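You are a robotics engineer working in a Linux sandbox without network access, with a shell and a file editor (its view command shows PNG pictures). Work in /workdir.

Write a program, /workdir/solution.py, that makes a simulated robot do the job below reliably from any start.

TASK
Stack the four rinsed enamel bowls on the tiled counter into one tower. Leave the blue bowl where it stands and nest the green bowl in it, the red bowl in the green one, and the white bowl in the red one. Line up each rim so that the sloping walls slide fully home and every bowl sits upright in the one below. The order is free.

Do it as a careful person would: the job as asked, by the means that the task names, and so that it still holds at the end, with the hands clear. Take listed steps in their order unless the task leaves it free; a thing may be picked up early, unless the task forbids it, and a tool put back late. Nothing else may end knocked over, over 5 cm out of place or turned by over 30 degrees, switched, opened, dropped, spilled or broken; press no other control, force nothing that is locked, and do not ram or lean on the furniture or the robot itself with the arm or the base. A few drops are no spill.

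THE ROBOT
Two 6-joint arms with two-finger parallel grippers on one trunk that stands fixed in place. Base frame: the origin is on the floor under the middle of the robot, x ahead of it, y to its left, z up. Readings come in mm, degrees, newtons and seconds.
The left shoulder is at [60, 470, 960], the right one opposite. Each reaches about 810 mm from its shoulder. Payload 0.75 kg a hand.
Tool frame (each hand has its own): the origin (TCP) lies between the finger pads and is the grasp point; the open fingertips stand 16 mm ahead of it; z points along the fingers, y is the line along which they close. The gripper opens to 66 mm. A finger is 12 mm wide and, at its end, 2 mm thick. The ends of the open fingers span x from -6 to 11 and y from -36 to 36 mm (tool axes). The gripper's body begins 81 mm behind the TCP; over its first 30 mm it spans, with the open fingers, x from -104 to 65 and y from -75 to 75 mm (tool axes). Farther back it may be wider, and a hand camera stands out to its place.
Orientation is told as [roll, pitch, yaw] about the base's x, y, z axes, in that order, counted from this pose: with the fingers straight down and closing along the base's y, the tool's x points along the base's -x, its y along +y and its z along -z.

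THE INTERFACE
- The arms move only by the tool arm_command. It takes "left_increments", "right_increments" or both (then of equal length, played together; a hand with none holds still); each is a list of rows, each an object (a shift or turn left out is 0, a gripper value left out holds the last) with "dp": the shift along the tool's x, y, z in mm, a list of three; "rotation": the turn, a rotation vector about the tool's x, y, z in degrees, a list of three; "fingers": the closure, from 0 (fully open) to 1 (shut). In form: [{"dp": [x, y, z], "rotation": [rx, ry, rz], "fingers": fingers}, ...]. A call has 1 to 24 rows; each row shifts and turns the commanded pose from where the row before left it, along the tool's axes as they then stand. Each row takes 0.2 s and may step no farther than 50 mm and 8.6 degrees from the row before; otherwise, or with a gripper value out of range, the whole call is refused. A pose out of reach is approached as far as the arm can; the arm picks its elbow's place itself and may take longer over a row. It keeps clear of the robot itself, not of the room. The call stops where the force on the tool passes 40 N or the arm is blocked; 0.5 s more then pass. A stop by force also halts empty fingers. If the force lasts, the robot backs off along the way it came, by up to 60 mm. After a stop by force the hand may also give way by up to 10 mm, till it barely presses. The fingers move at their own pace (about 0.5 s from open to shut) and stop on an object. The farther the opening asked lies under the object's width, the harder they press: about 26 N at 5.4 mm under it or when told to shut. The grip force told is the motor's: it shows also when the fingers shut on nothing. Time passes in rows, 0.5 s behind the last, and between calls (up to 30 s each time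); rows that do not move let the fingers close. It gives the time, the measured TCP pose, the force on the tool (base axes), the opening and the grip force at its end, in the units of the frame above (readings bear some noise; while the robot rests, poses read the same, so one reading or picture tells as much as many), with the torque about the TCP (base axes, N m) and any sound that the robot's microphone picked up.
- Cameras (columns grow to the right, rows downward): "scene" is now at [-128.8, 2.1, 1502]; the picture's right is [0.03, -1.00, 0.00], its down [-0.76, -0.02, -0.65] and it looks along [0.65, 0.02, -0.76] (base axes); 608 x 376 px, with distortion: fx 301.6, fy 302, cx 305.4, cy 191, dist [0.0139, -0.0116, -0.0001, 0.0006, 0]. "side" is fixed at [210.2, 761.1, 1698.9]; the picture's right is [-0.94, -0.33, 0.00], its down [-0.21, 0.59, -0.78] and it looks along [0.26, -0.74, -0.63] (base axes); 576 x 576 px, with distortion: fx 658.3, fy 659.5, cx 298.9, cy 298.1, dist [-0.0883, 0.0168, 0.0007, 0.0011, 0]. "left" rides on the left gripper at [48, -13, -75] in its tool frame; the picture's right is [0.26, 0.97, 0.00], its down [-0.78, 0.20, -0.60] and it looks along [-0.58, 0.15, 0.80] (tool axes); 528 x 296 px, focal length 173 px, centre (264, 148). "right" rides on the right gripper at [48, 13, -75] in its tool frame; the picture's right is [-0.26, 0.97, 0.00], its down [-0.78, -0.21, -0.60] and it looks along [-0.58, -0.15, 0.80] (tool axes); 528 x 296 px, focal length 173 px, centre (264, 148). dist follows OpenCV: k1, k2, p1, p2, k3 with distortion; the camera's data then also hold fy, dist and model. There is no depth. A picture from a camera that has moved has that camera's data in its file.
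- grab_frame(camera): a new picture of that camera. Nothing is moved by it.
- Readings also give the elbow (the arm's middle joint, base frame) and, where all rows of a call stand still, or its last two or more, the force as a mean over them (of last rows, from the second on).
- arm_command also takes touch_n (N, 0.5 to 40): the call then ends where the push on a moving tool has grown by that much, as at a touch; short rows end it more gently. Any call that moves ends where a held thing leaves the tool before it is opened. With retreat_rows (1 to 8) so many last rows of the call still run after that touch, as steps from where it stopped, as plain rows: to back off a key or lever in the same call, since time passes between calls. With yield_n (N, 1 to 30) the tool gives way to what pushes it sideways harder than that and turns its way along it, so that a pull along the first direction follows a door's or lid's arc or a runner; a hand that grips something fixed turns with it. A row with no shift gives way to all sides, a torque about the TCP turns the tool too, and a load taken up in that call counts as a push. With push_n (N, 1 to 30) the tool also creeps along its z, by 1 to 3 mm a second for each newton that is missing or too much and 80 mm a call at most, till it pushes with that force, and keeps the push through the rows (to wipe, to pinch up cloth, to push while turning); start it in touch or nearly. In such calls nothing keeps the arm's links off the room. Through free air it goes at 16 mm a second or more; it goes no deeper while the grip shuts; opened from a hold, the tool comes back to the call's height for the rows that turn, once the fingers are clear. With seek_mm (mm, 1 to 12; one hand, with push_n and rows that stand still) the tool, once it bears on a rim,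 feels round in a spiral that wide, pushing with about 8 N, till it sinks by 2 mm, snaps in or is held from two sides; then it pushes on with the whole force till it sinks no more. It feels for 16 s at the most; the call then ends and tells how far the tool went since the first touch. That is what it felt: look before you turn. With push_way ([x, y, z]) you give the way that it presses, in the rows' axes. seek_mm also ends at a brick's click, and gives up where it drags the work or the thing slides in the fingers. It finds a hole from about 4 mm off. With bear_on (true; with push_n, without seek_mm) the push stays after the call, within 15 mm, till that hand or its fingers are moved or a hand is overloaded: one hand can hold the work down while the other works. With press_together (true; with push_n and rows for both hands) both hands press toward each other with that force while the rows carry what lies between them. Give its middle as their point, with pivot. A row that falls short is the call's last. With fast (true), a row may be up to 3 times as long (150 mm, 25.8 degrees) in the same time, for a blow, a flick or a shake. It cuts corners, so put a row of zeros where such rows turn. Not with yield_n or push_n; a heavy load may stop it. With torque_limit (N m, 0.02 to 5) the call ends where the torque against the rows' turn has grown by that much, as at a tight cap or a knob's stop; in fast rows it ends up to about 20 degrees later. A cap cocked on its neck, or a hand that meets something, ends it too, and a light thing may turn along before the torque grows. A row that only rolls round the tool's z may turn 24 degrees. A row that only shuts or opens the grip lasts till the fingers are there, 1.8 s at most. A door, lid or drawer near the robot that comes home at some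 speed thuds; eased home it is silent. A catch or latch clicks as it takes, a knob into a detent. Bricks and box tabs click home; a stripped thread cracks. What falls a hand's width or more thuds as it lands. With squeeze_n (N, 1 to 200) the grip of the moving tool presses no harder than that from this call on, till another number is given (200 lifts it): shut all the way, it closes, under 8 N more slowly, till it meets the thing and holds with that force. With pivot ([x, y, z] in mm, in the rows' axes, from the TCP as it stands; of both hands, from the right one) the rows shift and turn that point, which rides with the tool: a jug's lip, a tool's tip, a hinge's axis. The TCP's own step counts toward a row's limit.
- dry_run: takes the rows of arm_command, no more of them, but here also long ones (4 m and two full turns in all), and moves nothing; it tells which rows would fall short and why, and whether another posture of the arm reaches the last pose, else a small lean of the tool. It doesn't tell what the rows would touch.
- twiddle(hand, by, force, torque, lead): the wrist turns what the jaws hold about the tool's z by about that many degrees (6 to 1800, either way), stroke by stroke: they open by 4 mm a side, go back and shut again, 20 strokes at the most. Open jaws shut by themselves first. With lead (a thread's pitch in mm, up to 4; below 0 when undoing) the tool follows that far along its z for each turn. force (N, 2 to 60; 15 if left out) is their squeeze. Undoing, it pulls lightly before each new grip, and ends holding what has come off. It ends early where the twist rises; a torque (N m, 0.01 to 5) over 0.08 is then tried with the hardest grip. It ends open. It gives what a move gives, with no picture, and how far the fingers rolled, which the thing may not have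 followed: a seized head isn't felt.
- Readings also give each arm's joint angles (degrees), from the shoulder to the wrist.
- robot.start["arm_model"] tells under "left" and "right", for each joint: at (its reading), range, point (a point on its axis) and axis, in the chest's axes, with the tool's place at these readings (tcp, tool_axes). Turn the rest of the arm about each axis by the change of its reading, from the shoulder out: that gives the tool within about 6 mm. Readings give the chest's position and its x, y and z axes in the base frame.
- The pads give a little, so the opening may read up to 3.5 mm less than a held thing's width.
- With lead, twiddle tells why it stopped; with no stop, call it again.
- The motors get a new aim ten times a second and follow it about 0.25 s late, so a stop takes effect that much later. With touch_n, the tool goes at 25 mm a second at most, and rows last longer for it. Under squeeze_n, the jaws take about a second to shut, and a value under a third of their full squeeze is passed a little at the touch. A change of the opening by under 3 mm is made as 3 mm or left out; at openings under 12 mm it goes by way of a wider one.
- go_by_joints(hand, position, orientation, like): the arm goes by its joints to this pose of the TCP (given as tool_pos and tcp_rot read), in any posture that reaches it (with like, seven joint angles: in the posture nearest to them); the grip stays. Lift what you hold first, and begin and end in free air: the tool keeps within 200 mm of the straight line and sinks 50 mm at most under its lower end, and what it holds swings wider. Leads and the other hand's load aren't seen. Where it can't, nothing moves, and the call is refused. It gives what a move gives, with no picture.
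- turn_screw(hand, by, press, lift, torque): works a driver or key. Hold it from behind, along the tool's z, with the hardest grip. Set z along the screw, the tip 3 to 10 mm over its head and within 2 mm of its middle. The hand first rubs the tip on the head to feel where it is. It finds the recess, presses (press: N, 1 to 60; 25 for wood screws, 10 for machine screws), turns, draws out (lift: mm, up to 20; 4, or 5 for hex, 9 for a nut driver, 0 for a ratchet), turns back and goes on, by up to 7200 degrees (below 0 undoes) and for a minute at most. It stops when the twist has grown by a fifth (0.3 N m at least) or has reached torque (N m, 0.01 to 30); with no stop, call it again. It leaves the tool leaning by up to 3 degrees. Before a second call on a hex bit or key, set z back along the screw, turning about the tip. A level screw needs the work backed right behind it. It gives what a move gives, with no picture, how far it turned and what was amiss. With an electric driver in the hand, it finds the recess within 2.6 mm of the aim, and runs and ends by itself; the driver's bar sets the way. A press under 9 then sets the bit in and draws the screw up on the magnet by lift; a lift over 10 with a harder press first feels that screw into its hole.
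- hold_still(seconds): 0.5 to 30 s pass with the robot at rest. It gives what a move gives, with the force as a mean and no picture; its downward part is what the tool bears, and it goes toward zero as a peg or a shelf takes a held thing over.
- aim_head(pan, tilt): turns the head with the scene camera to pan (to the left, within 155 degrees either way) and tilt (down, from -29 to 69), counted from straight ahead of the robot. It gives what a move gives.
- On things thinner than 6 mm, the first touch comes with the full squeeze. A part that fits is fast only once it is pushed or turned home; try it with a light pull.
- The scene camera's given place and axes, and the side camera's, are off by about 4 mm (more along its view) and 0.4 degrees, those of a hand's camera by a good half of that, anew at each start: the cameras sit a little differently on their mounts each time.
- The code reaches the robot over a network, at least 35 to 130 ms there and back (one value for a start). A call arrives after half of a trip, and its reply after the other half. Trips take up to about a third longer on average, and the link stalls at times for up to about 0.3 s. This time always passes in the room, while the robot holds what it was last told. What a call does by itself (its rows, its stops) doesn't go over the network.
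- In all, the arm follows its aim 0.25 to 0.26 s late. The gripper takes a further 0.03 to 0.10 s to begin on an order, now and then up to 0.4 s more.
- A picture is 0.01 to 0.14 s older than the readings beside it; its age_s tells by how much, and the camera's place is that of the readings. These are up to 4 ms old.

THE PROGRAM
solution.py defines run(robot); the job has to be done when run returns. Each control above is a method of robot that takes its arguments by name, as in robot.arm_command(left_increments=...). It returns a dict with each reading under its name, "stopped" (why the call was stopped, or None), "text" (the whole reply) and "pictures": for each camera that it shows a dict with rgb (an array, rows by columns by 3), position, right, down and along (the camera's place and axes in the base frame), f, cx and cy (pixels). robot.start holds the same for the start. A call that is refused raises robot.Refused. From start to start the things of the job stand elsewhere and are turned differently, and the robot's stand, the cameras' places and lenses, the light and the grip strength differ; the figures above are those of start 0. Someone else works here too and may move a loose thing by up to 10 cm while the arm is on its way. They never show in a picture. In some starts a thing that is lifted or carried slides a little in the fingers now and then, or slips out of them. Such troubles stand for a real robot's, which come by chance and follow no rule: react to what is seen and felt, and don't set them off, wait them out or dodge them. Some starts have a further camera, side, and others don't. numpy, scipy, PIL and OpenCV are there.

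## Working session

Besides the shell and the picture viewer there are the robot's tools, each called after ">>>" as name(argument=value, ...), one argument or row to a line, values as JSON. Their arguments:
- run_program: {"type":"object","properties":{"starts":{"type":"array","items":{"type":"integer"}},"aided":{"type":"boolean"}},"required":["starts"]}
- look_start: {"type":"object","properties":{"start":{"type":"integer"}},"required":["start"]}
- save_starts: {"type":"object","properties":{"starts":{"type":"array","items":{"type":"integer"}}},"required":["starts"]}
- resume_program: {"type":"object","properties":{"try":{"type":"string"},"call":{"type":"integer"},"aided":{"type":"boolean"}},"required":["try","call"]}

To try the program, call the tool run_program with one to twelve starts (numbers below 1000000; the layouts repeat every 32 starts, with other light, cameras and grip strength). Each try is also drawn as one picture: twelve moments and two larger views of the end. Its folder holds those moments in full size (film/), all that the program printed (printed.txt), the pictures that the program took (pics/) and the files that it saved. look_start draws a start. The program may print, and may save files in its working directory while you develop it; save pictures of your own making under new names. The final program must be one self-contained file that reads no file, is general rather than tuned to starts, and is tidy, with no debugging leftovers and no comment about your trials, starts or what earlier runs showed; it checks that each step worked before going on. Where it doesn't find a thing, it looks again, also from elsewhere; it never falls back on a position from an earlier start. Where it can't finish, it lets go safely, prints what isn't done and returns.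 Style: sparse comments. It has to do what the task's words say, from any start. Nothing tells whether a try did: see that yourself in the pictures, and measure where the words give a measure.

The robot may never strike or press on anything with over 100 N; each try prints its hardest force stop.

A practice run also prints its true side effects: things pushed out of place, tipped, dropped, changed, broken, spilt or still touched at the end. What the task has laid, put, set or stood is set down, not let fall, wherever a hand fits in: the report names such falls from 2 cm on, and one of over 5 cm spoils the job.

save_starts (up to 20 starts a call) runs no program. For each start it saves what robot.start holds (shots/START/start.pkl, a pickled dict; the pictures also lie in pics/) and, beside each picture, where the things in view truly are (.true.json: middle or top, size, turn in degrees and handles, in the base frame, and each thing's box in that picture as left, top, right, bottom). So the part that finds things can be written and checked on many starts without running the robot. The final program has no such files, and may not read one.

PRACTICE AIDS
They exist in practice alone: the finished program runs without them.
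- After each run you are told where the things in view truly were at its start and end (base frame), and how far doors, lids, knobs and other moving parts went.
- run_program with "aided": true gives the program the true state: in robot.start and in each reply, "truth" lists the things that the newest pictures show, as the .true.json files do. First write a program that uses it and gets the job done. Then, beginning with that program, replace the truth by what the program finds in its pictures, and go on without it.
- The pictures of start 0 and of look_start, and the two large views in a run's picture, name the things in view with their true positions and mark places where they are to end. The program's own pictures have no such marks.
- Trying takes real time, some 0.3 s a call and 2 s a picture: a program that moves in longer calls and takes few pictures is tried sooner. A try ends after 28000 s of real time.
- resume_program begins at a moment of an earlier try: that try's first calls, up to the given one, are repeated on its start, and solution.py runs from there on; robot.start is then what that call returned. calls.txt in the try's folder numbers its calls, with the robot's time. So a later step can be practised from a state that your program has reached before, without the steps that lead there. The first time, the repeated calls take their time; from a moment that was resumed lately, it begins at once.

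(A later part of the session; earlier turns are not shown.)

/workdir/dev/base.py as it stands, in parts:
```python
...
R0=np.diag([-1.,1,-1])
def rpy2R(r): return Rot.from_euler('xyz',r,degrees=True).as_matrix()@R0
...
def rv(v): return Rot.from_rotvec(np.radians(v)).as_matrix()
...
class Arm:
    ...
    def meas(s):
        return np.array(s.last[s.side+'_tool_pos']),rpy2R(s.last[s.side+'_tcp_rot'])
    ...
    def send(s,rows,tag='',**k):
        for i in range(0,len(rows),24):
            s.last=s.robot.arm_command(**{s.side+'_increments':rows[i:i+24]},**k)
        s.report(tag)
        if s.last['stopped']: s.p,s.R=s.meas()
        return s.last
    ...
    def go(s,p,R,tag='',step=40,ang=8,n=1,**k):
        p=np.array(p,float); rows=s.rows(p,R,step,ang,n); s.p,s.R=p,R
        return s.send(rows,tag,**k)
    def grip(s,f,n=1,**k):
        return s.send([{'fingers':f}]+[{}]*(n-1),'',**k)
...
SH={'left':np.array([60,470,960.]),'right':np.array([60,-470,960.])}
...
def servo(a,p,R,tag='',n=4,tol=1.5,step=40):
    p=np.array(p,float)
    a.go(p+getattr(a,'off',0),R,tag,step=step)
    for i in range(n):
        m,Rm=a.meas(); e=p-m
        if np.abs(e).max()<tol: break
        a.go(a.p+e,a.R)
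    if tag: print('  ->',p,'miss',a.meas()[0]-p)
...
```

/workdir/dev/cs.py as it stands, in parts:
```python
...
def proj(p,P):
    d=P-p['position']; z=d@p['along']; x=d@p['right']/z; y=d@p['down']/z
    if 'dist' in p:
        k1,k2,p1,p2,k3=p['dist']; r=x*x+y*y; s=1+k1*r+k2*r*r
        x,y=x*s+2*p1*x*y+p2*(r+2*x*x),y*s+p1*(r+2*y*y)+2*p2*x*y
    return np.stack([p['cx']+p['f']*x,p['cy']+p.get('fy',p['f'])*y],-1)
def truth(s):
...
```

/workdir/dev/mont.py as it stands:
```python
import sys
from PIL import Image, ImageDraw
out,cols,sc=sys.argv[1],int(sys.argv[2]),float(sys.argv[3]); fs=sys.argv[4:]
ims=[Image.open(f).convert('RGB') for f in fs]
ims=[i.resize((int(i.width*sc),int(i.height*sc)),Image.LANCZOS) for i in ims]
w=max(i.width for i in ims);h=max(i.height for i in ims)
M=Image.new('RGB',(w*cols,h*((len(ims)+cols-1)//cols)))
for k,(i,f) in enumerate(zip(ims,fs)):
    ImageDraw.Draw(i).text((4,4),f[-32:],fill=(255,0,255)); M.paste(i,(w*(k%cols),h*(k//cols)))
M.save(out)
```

View /workdir/v.png

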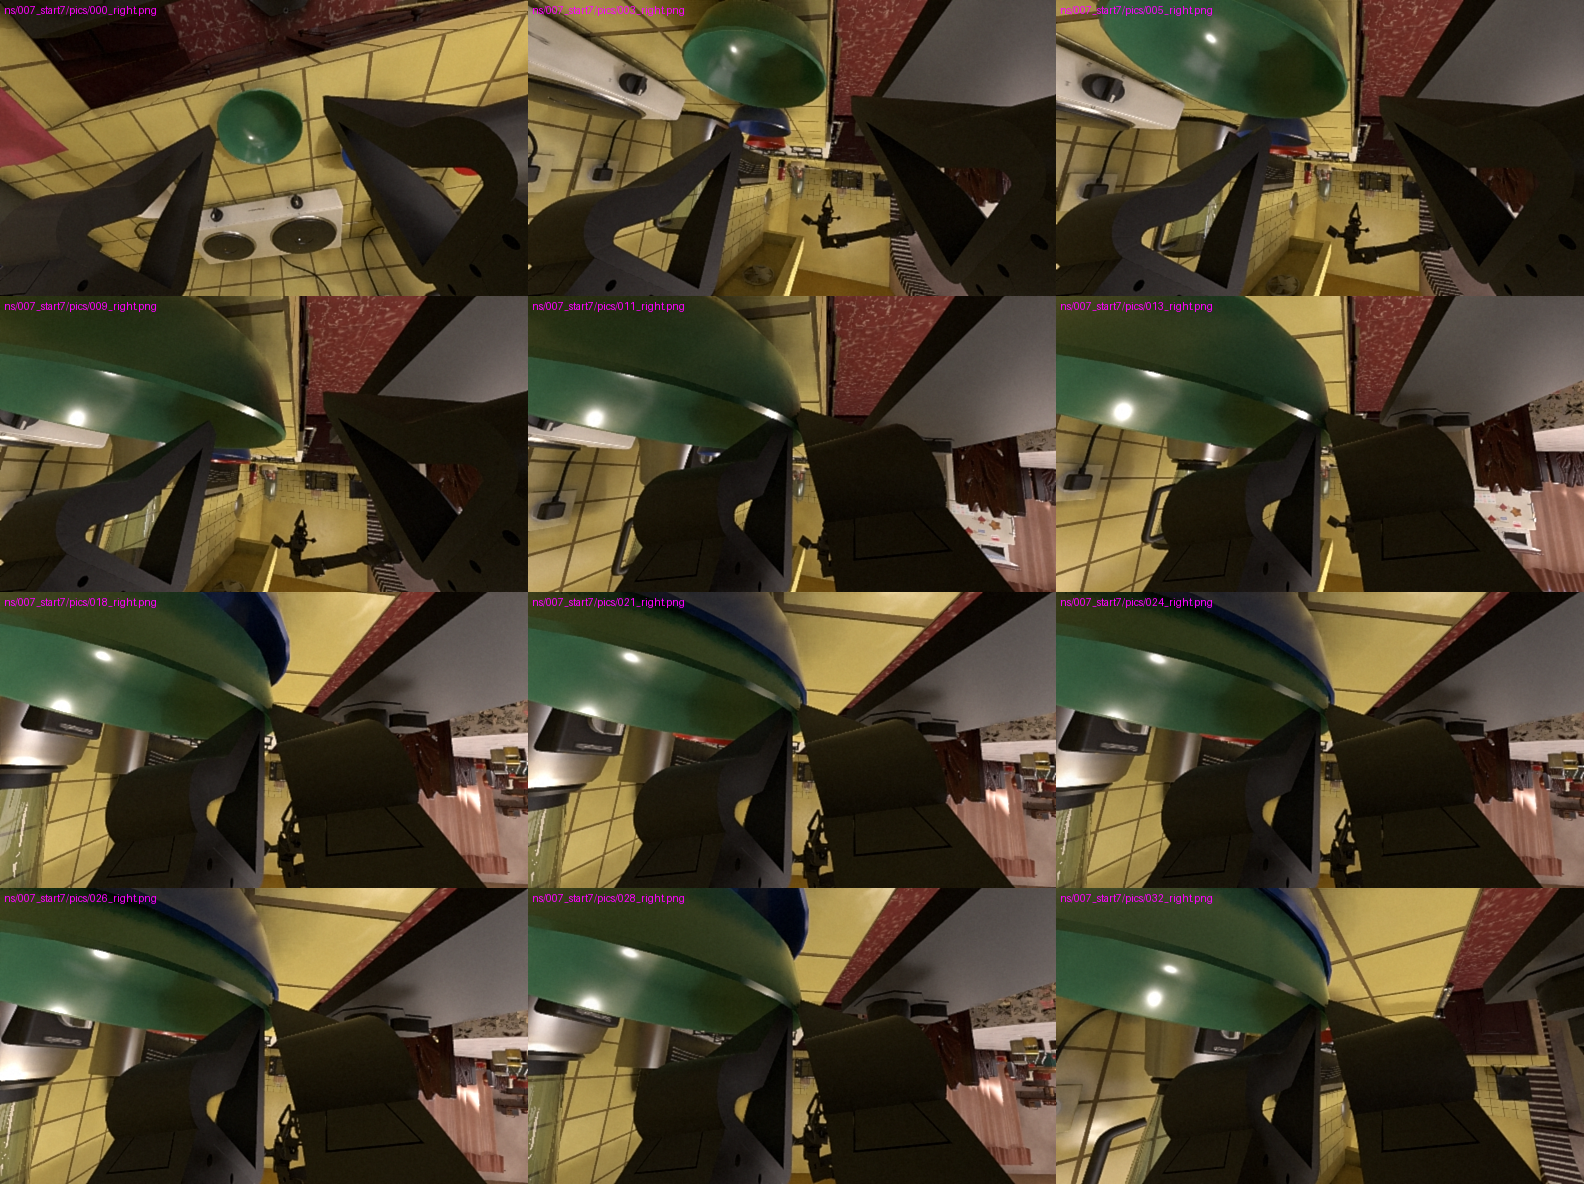

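```bash
cd /workdir && cat > dev/reach.py <<'E'
import sys; sys.path.insert(0,'dev')
from cs import *
L=np.array([60,470]);R=np.array([60,-470])
for s in range(24):
    T=truth(s); n=np.linalg.norm
    d=pickle.load(open(f'shots/{s}/start.pkl','rb'))
    print(s,' '.join('%s(%3.0f,%4.0f)'%(k[0],*v) for k,v in T.items()),'| blue L %3.0f R %3.0f | red L %3.0f green R %3.0f L %3.0f white R %3.0f'%(n(T['blue']-L),n(T['blue']-R),n(T['red']-L),n(T['green']-R),n(T['green']-L),n(T['white']-R)), np.round(d['left_tool_pos']),np.round(d['right_tool_pos']))
E
python dev/reach.py; python - <<'E'
import json
print(json.load(open('/workdir/shots/0/pics/000_scene.true.json')))
E
```

```text
0 r(561, 262) b(505,  12) g(560,-186) w(590,-479) | blue L 639 R 656 | red L 543 green R 575 L 825 white R 530 [ 300.  470. 1165.] [ 296. -195. 1168.]
1 r(518, 236) b(594, -34) g(504,-212) w(525,-459) | blue L 734 R 689 | red L 514 green R 513 L 814 white R 465 [ 276.   91. 1166.] [ 261. -127. 1168.]
2 r(510, 231) b(617,  25) g(544,-243) w(527,-478) | blue L 713 R 745 | red L 509 green R 535 L 862 white R 467 [ 301.  470. 1166.] [ 262. -125. 1168.]
3 r(520, 291) b(560,   1) g(449,-214) w(460,-446) | blue L 686 R 687 | red L 494 green R 465 L 787 white R 400 [ 300.  470. 1164.] [ 257. -135. 1168.]
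4 r(590, 254) b(532,   0) g(499,-217) w(542,-479) | blue L 666 R 666 | red L 572 green R 506 L 815 white R 482 [ 276.   93. 1167.] [ 264. -120. 1168.]
5 r(672, 258) b(606,  30) g(525,-218) w(541,-449) | blue L 701 R 740 | red L 648 green R 529 L 831 white R 482 [ 301.  470. 1164.] [ 306. -180. 1168.]
6 r(554, 216) b(635,  29) g(661,-193) w(577,-403) | blue L 725 R 761 | red L 556 green R 662 L 895 white R 521 [ 301.  470. 1166.] [ 241. -671. 1162.]
7 r(547, 239) b(484,  16) g(404,-201) w(511,-504) | blue L 621 R 645 | red L 539 green R 436 L 754 white R 452 [ 301.  470. 1166.] [ 308. -176. 1168.]
8 r(560, 231) b(492,  28) g(593,-209) w(631,-453) | blue L 618 R 659 | red L 554 green R 593 L 863 white R 572 [ 300.  470. 1163.] [ 236. -674. 1159.]
9 r(460, 223) b(560, -40) g(453,-246) w(510,-477) | blue L 714 R 659 | red L 470 green R 452 L 816 white R 450 [ 300.  470. 1168.] [ 297. -194. 1168.]
10 r(505, 231) b(463,  -6) g(510,-227) w(517,-442) | blue L 624 R 615 | red L 505 green R 512 L 829 white R 458 [ 301.  470. 1168.] [ 288. -207. 1168.]
11 r(555, 226) b(495,  16) g(627,-198) w(619,-403) | blue L 629 R 652 | red L 552 green R 629 L 876 white R 563 [ 277.   87. 1166.] [ 239. -672. 1159.]
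12 r(618, 299) b(560,   7) g(569,-187) w(603,-443) | blue L 681 R 691 | red L 583 green R 582 L 831 white R 544 [ 274.   96. 1168.] [ 271. -102. 1168.]
13 r(603, 333) b(631,  86) g(516,-193) w(539,-494) | blue L 688 R 797 | red L 560 green R 534 L 805 white R 480 [ 269.  111. 1168.] [ 268. -111. 1168.]
14 r(525, 272) b(469,  73) g(450,-221) w(394,-408) | blue L 570 R 680 | red L 505 green R 463 L 793 white R 339 [ 270.  109. 1167.] [ 254. -140. 1168.]
15 r(424, 328) b(529,  51) g(438,-228) w(441,-449) | blue L 629 R 701 | red L 391 green R 449 L 794 white R 382 [ 272.  102. 1167.] [ 308. -176. 1168.]
16 r(455, 322) b(542, -10) g(586,-212) w(488,-434) | blue L 680 R 666 | red L 422 green R 586 L 862 white R 430 [ 301.  470. 1167.] [ 244. -667. 1163.]
17 r(605, 307) b(641,  76) g(520,-201) w(538,-434) | blue L 702 R 797 | red L 569 green R 533 L 814 white R 479 [ 263.  122. 1168.] [ 306. -180. 1168.]
18 r(566, 263) b(571,  49) g(502,-208) w(646,-464) | blue L 662 R 728 | red L 547 green R 514 L 809 white R 586 [ 275.   93. 1167.] [ 265. -118. 1168.]
19 r(587, 275) b(609, -14) g(600,-203) w(536,-501) | blue L 732 R 714 | red L 562 green R 602 L 863 white R 477 [ 300.  470. 1164.] [ 238. -673. 1160.]
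20 r(461, 293) b(522,  40) g(505,-316) w(511,-516) | blue L 631 R 688 | red L 439 green R 471 L 903 white R 453 [ 301.  470. 1166.] [ 282. -215. 1168.]
21 r(403, 256) b(512,  40) g(413,-186) w(493,-492) | blue L 624 R 681 | red L 404 green R 453 L 745 white R 433 [ 300.  470. 1164.] [ 294. -198. 1168.]
22 r(585, 345) b(657,  60) g(579,-190) w(653,-402) | blue L 724 R 798 | red L 539 green R 590 L 840 white R 597 [ 263.  122. 1167.] [ 256. -655. 1162.]
23 r(567, 231) b(577,  17) g(601,-208) w(506,-478) | blue L 687 R 710 | red L 561 green R 601 L 867 white R 446 [ 275.   92. 1167.] [ 234. -676. 1160.]
{'time_s': 0.0, 'things': [{'name': 'enamel bowl', 'centre': [559.0, -184.0, 951.0], 'size': [145.0, 148.0, 61.0], 'yaw': 112.0, 'tilt': 0, 'foot_top_z': [920.0, 981.0], 'box': [355, 108, 406, 151]}, {'name': 'enamel bowl', 'top': [505.0, 12.0, 924.0], 'size': [64.0, 64.0], 'yaw': -97.0}, {'name': 'enamel bowl', 'centre': [559.0, 261.0, 951.0], 'size': [145.0, 148.0, 61.0], 'yaw': -165.0, 'tilt': 0, 'foot_top_z': [920.0, 981.0], 'box': [194, 105, 248, 147]}, {'name': 'enamel bowl', 'top': [560.0, -186.0, 924.0], 'size': [64.0, 64.0], 'yaw': 112.0}, {'name': 'enamel bowl', 'centre': [591.0, -481.0, 951.0], 'size': [145.0, 148.0, 61.0], 'yaw': -54.0, 'tilt': 0, 'foot_top_z': [920.0, 981.0], 'box': [460, 105, 516, 146]}, {'name': 'enamel bowl', 'top': [561.0, 262.0, 924.0], 'size': [64.0, 64.0], 'yaw': -165.0}, {'name': 'enamel bowl', 'centre': [505.0, 10.0, 951.0], 'size': [145.0, 148.0, 61.0], 'yaw': -97.0, 'tilt': 0, 'foot_top_z': [920.0, 981.0], 'box': [282, 119, 338, 162]}, {'name': 'stove oven dial', 'centre': [390.0, 657.0, 833.0], 'handles': [[390.0, 657.0, 833.0]], 'moves': 'turns', 'axis': [1.0, 0.0, 0.0], 'pivot': [404.0, 657.0, 833.0], 'now': 0.0, 'shut_open': [0.0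, 260.0], 'box': [72, 190, 90, 207]}]}
```

```bash
cd /workdir && python dev/mont.py v.png 3 1 $(for i in 1 2 3 4 5 6 8 9 11 12 13 14; do echo shots/$i/pics/000_scene.png; done)
```

```text
(no output)
```

View /workdir/v.png

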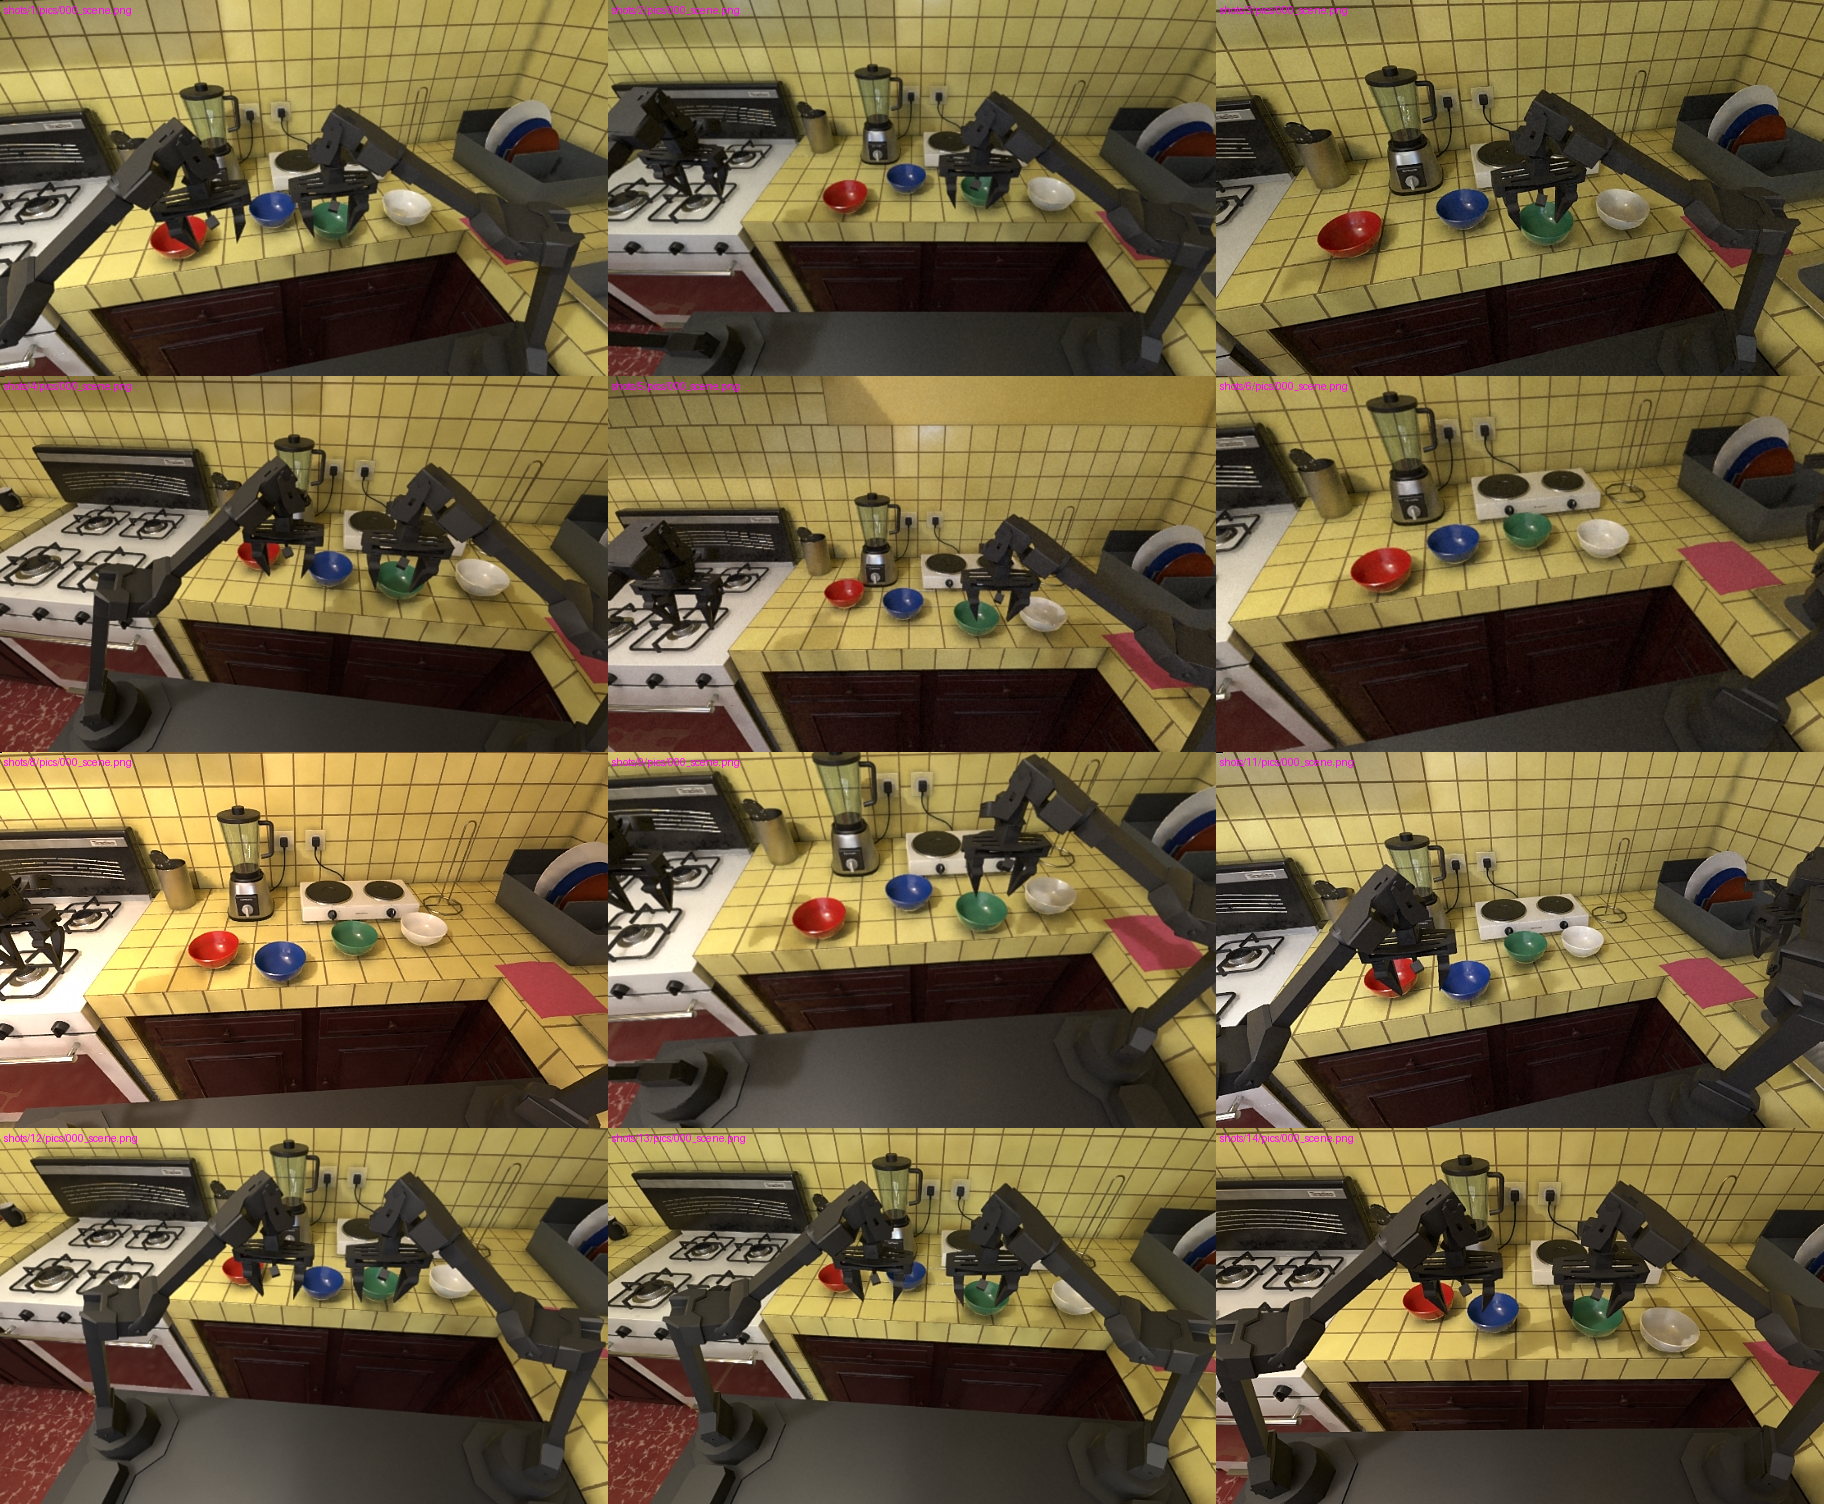

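```bash
cd /workdir && ls runs/007_start7/film runs/006_start0/film; python - <<'E'
import sys,pickle; sys.path.insert(0,'dev')
from cs import *
from base import *
from PIL import Image
M=Image.new('RGB',(1600,1200)); k=0
for s in range(24):
    d=pickle.load(open(f'shots/{s}/start.pkl','rb'))
    if 'side' not in d['pictures']: continue
    p=d['pictures']['side']
    for side in ('left','right'):
        t=np.array(d[side+'_tool_pos']); R=rpy2R(d[side+'_tcp_rot'])
        uv=proj(p,t-R[:,2]*90)
        if not(100<uv[0]<476 and 100<uv[1]<476) or k>=6: continue
        im=np.clip((p['rgb']/255.)**.55*255,0,255).astype('u1')
        x0,y0=int(uv[0])-100,int(uv[1])-110
        c=cv2.resize(im[max(y0,0):y0+225,x0:x0+200],None,fx=2.66,fy=2.66,interpolation=cv2.INTER_CUBIC)
        B=np.array([[-104,-75,-81],[65,-75,-81],[65,75,-81],[-104,75,-81]])
        q=(proj(p,t+B@R.T)-[x0,max(y0,0)])*2.66
        cv2.polylines(c,[q.astype('i4')],True,(255,0,255),1)
        q=(proj(p,t)-[x0,max(y0,0)])*2.66; cv2.circle(c,tuple(q.astype(int)),3,(0,255,255),1)
        M.paste(Image.fromarray(c),(533*(k%3),600*(k//3))); k+=1; print(s,side,p['position'])
M.save('v.png')
E
```

```text
runs/006_start0/film:
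00_0s.png
01_11s.png
02_17s.png
03_28s.png
04_39s.png
05_50s.png
06_59s.png
07_70s.png
08_81s.png
09_94s.png
10_99s.png
11_106s.png

runs/007_start7/film:
00_0s.png
01_0s.png
02_6s.png
03_11s.png
04_18s.png
05_24s.png
06_29s.png
07_34s.png
08_40s.png
09_45s.png
10_47s.png
11_48s.png
0 right [ 210.2  761.1 1698.9]
1 left [ 457.6 -812.  1733.3]
1 right [ 457.6 -812.  1733.3]
2 right [  815.3 -1003.9  2010.3]
3 left [ 375.  1023.7 1950.4]
3 right [ 375.  1023.7 1950.4]
```

View /workdir/v.png

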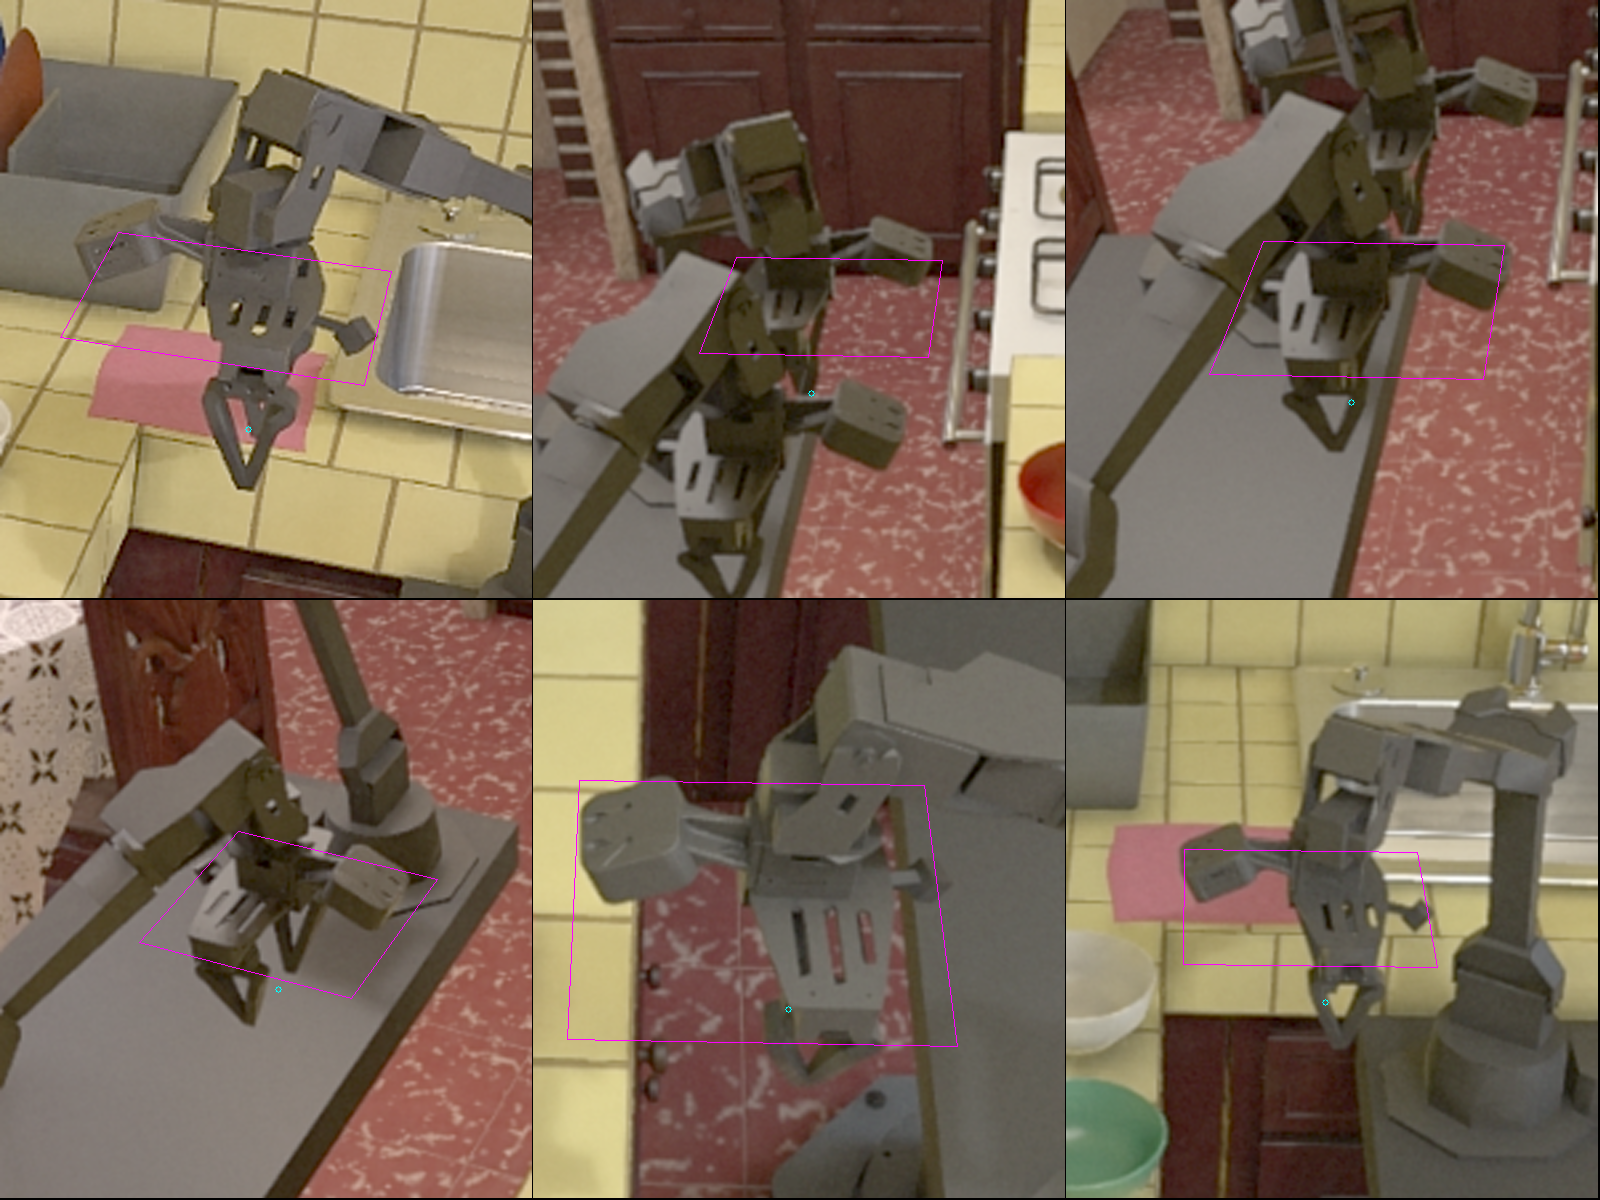

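```bash
cd /workdir && cat > dev/ik.py <<'E'
import sys,pickle; sys.path.insert(0,'dev')
from base import *
Z=np.array([0,0,1.])
def ang(a,b,ax): return np.degrees(np.arctan2(np.cross(a,b)@ax,a@b))
def ik(side,p,R):
    w=p-200*R[:,2]-SH[side]; d=np.linalg.norm(w); th=np.arctan2(w[1],w[0])
    e=np.arcsin(w[2]/d)-np.arccos(np.clip((d*d+300**2-305.8**2)/(600*d),-1,1))
    f=np.array([np.cos(e)*np.cos(th),np.cos(e)*np.sin(th),np.sin(e)]); l=np.array([-np.sin(th),np.cos(th),0])
    a=np.cross(f,R[:,2]); a/=np.linalg.norm(a)
    return d,ang(l,a,-f),ang(f,R[:,2],a),ang(a,R[:,1],-R[:,2])
def gR(az,s,alpha,beta):
    u=np.array([np.cos(np.radians(az)),np.sin(np.radians(az)),0]); a=np.radians(alpha)
    z=np.sin(a)*u-np.cos(a)*Z; y=s*(np.cos(a)*u+np.sin(a)*Z)
    return np.c_[np.cross(y,z),y,z]@rv([0,beta,0]),u
if __name__=='__main__':
  for l in pickle.load(open('runs/007_start7/log.pkl','rb'))[:4]:
    r=l[3]; print(r['right_joint angles'],np.array(ik('right',np.array(r['right_tool_pos']),rpy2R(r['right_tcp_rot']))))
  for beta in (30,50,-35):
   for dist in (350,450,550,650,720):
    out=[]
    for az in range(-120,31,20):
        R,u=gR(az,1 if beta>0 else -1,13,beta); p=SH['right']+[dist,0,16]-68*u
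        out.append('%3.0f %4.0f %3.0f %4.0f'%ik('right',p,R))
    print(beta,dist,' | '.join(out))
E
python dev/ik.py
```

```text
[49.8, 10.4, 0.0, 55.3, 0.1, 114.9, 49.7] [561.8  -0.1 115.  -49.7]
[12.9, -19.1, 0.0, 120.8, 42.2, 63.1, -98.9] [349.3 -42.3  63.2  98.9]
[24.8, -14.0, 0.0, 123.1, 43.5, 50.2, -95.3] [339.4 -43.5  50.4  95.3]
[29.2, -8.8, 0.0, 126.7, 48.9, 41.2, -100.0] [323.1 -48.9  41.2  99.9]
30 350 394   35  64  114 | 349   34  52  131 | 310   26  41  157 | 283    3  35 -160 | 275  -24  42 -110 | 289  -35  57  -75 | 321  -35  71  -51 | 363  -30  82  -34
30 450 478   33  66  123 | 431   31  52  140 | 391   22  40  166 | 363   -1  34 -154 | 356  -25  40 -110 | 370  -35  54  -79 | 402  -35  69  -57 | 445  -31  83  -41
30 550 567   30  76  134 | 520   27  59  149 | 479   17  45  173 | 452   -2  39 -151 | 444  -22  45 -113 | 458  -32  58  -85 | 490  -34  73  -65 | 534  -31  90  -49
30 650 660   29  91  145 | 612   22  83  163 | 571   13  59 -180 | 544   -3  51 -150 | 537  -19  55 -118 | 550  -28  67  -93 | 582  -32  86  -76 | 626  -34 110  -65
30 720 725   29  89  145 | 677   21  81  164 | 637   11  76 -175 | 610   -2  75 -151 | 603  -16  74 -125 | 616  -26  87 -104 | 648  -32  98  -84 | 692  -34 108  -65
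50 350 341   62  57   90 | 285   67  40   99 | 241   63  19  122 | 220  -54  16 -100 | 233  -64  46  -64 | 274  -57  68  -47 | 328  -47  84  -36 | 385  -38  97  -26
50 450 424   60  54   99 | 367   65  35  107 | 323   58  13  130 | 304  -64  15  -89 | 316  -67  41  -65 | 355  -59  63  -53 | 410  -50  82  -44 | 470  -42  99  -35
50 550 513   54  56  112 | 456   55  35  122 | 413   36  14  154 | 395  -52  18 -101 | 407  -62  41  -74 | 444  -57  63  -62 | 499  -51  84  -54 | 559  -46 106  -48
50 650 605   43  72  137 | 549   41  42  141 | 507   18  23  175 | 490  -36  25 -118 | 501  -53  45  -87 | 537  -53  68  -75 | 591  -51  94  -71 | 652  -53 118  -67
50 720 671   42  72  140 | 615   29  60  160 | 574   11  35 -177 | 557  -26  34 -129 | 568  -44  52 -100 | 604  -48  81  -93 | 657  -52 100  -81 | 718  -52 116  -67
-35 350 380   41  61  -71 | 333   41  48  -55 | 293   30  35  -27 | 267   -3  29   27 | 264  -34  41   81 | 285  -42  59  113 | 323  -38  74  133 | 369  -32  86  149
-35 450 464   39  62  -62 | 415   37  47  -46 | 373   25  33  -18 | 348   -7  28   33 | 345  -35  39   81 | 365  -42  56  108 | 404  -39  72  127 | 452  -34  87  141
-35 550 553   35  70  -50 | 503   31  52  -35 | 462   19  38   -9 | 437   -8  33   35 | 434  -31  42   76 | 454  -39  58  101 | 492  -38  76  119 | 541  -35  94  132
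-35 650 645   32  87  -36 | 595   25  68  -22 | 554   13  49   -1 | 529   -7  43   34 | 527  -26  51   68 | 546  -35  67   92 | 584  -37  88  106 | 633  -39 112  115
-35 720 711   32  85  -36 | 661   23  76  -17 | 620   10  71    6 | 596   -6  60   32 | 593  -22  65   60 | 612  -31  86   78 | 650  -37  98   97 | 699  -38 110  114
```

```bash
cd /workdir && cat > dev/e6.py <<'E'
Z=np.array([0,0,1.])
def look_R(d):
    z=d/np.linalg.norm(d); y=np.cross(Z,z); y/=np.linalg.norm(y)
    return np.c_[np.cross(y,z),y,z]
def run(robot):
    a=Arm(robot,'right'); o=Arm(robot,'left')
    LOG=[]
    def get(cam='right',tag=''):
        r=robot.grab_frame(camera=cam); LOG.append((cam,r['pictures'][cam],r['truth'],a.last,tag))
        T=[t for t in r['truth'] if 'bowl' in t['name'] and 'centre' in t]
        T=[t for t in T if -330<t['centre'][1]<150]
        T.sort(key=lambda t:(t['centre'][2]//8,-t['centre'][1]))
        return T[-1],T[0]
    def axis(t):
        g=np.array(t['centre']); y=np.radians(t['yaw']); g[:2]-=2.2*np.array([np.cos(y),np.sin(y)]); return g
    def show(tag,cam='left'):
        t,b=get(cam,tag)
        print(tag,'rel',axis(t)-axis(b),'tilt',t['tilt'],b['tilt'],'dyaw',(t['yaw']-b['yaw']+20)%40-20,'gap',a.last['right_finger_gap'],'F',a.last['right_force'],'err',a.meas()[0]-a.p)
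        return t,b
    def twist(c,angles,dz=0):
        rows=[]
        for w in angles:
            Q=rv([0,0,w]); p=c+Q@(a.p-c)+Z*dz; rows+=a.rows(p,Q@a.R,ang=4); a.p,a.R=p,Q@a.R
        a.send(rows)
    def G(az,beta):
        u=np.array([np.cos(np.radians(az)),np.sin(np.radians(az)),0]); al=np.radians(13)
        z=np.sin(al)*u-np.cos(al)*Z; y=(np.cos(al)*u+np.sin(al)*Z)
        return np.c_[np.cross(y,z),y,z]@rv([0,beta,0]),u
    t,b=get('scene')
    key=int(b['centre'][0])
    beta={505:30,486:42,461:52,511:58}[key]
    d=np.array([np.cos(np.radians(120))*.866,np.sin(np.radians(120))*.866,.5])
    o.go(axis(b)+Z*50+d*210,look_R(-d),'obs'); get('left','empty')
    a.go([330,-330,1130],rv([0,0,-90])@R0)
    first=True
    for delta in (0,8,-8,15,-15,20,0):
        g=axis(t)
        az=t['yaw']+20+delta+40*np.round((172-t['yaw']-20-delta)/40)
        R,u=G(az-180,beta); f=np.cross(Z,u)
        p=g-u*68+Z*26
        if first:
            a.go(p+f*70+u*60+Z*140,R); get(tag='l1')
            a.go(p+f*50+u*50+Z*70,R); get(tag='l2')
            a.go(p+Z*50,R); get(tag='l3')
        else: a.go(p+Z*45,R)
        servo(a,p,R,step=15,n=2)
        if first: get(tag='l4')
        first=False
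        a.grip(1,2); y0=t['yaw']; t,_=get(tag='pinch')
        print('beta',beta,'delta',delta,'gap',a.last['right_finger_gap'],'turn',t['yaw']-y0,'left',(az-t['yaw'])%40-20,'tilt',t['tilt'],'moved',axis(t)-g,'miss',a.meas()[0]-p,'F',a.last['right_force'])
        if delta==0 and len(LOG)>9: break
        a.grip(.5,1); a.go(a.p+Z*55,R); t,_=get(tag='up')
    a.go(p*[1,1,0]+Z*1090,R,step=20)
    t,_=get(tag='lifted'); print('lifted',t['tilt'],a.last['right_finger_gap'])
    off=(t['yaw']+20-az+20)%40-20
    for k,delta in enumerate((0,20,8)):
        az=b['yaw']+delta-off+20+40*np.round((167-b['yaw']-20-delta)/40)
        R,u=G(az-180,beta)
        p=axis(b)-u*68+Z*(27+45)
        if k==0: a.go(p+Z*50,R); t,b=show('hover')
        a.go(p+Z*10,R)
        a.go(p-Z*5,R)
        t,b=show('over')
        a.go(a.p+(axis(b)-axis(t))*[1,1,0]-Z*3,R,step=10)
        a.go(a.p*[1,1,0]+Z*(951+27+15-8),R,step=5)
        t,b=show('down')
        c=axis(b)
        twist(c,[6,-12,6]); t,b=show('wig6')
        if k<2: a.go(a.p+Z*75,a.R,step=10)
    a.grip(0.85,2); show('open')
    a.go(a.p+Z*70,R,step=10); a.grip(0)
    t,b=show('DONE'); get('scene')
    pickle.dump(LOG,open('log.pkl','wb'))
E
cat dev/base.py dev/e6.py > solution.py
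```

```text
(no output)
```

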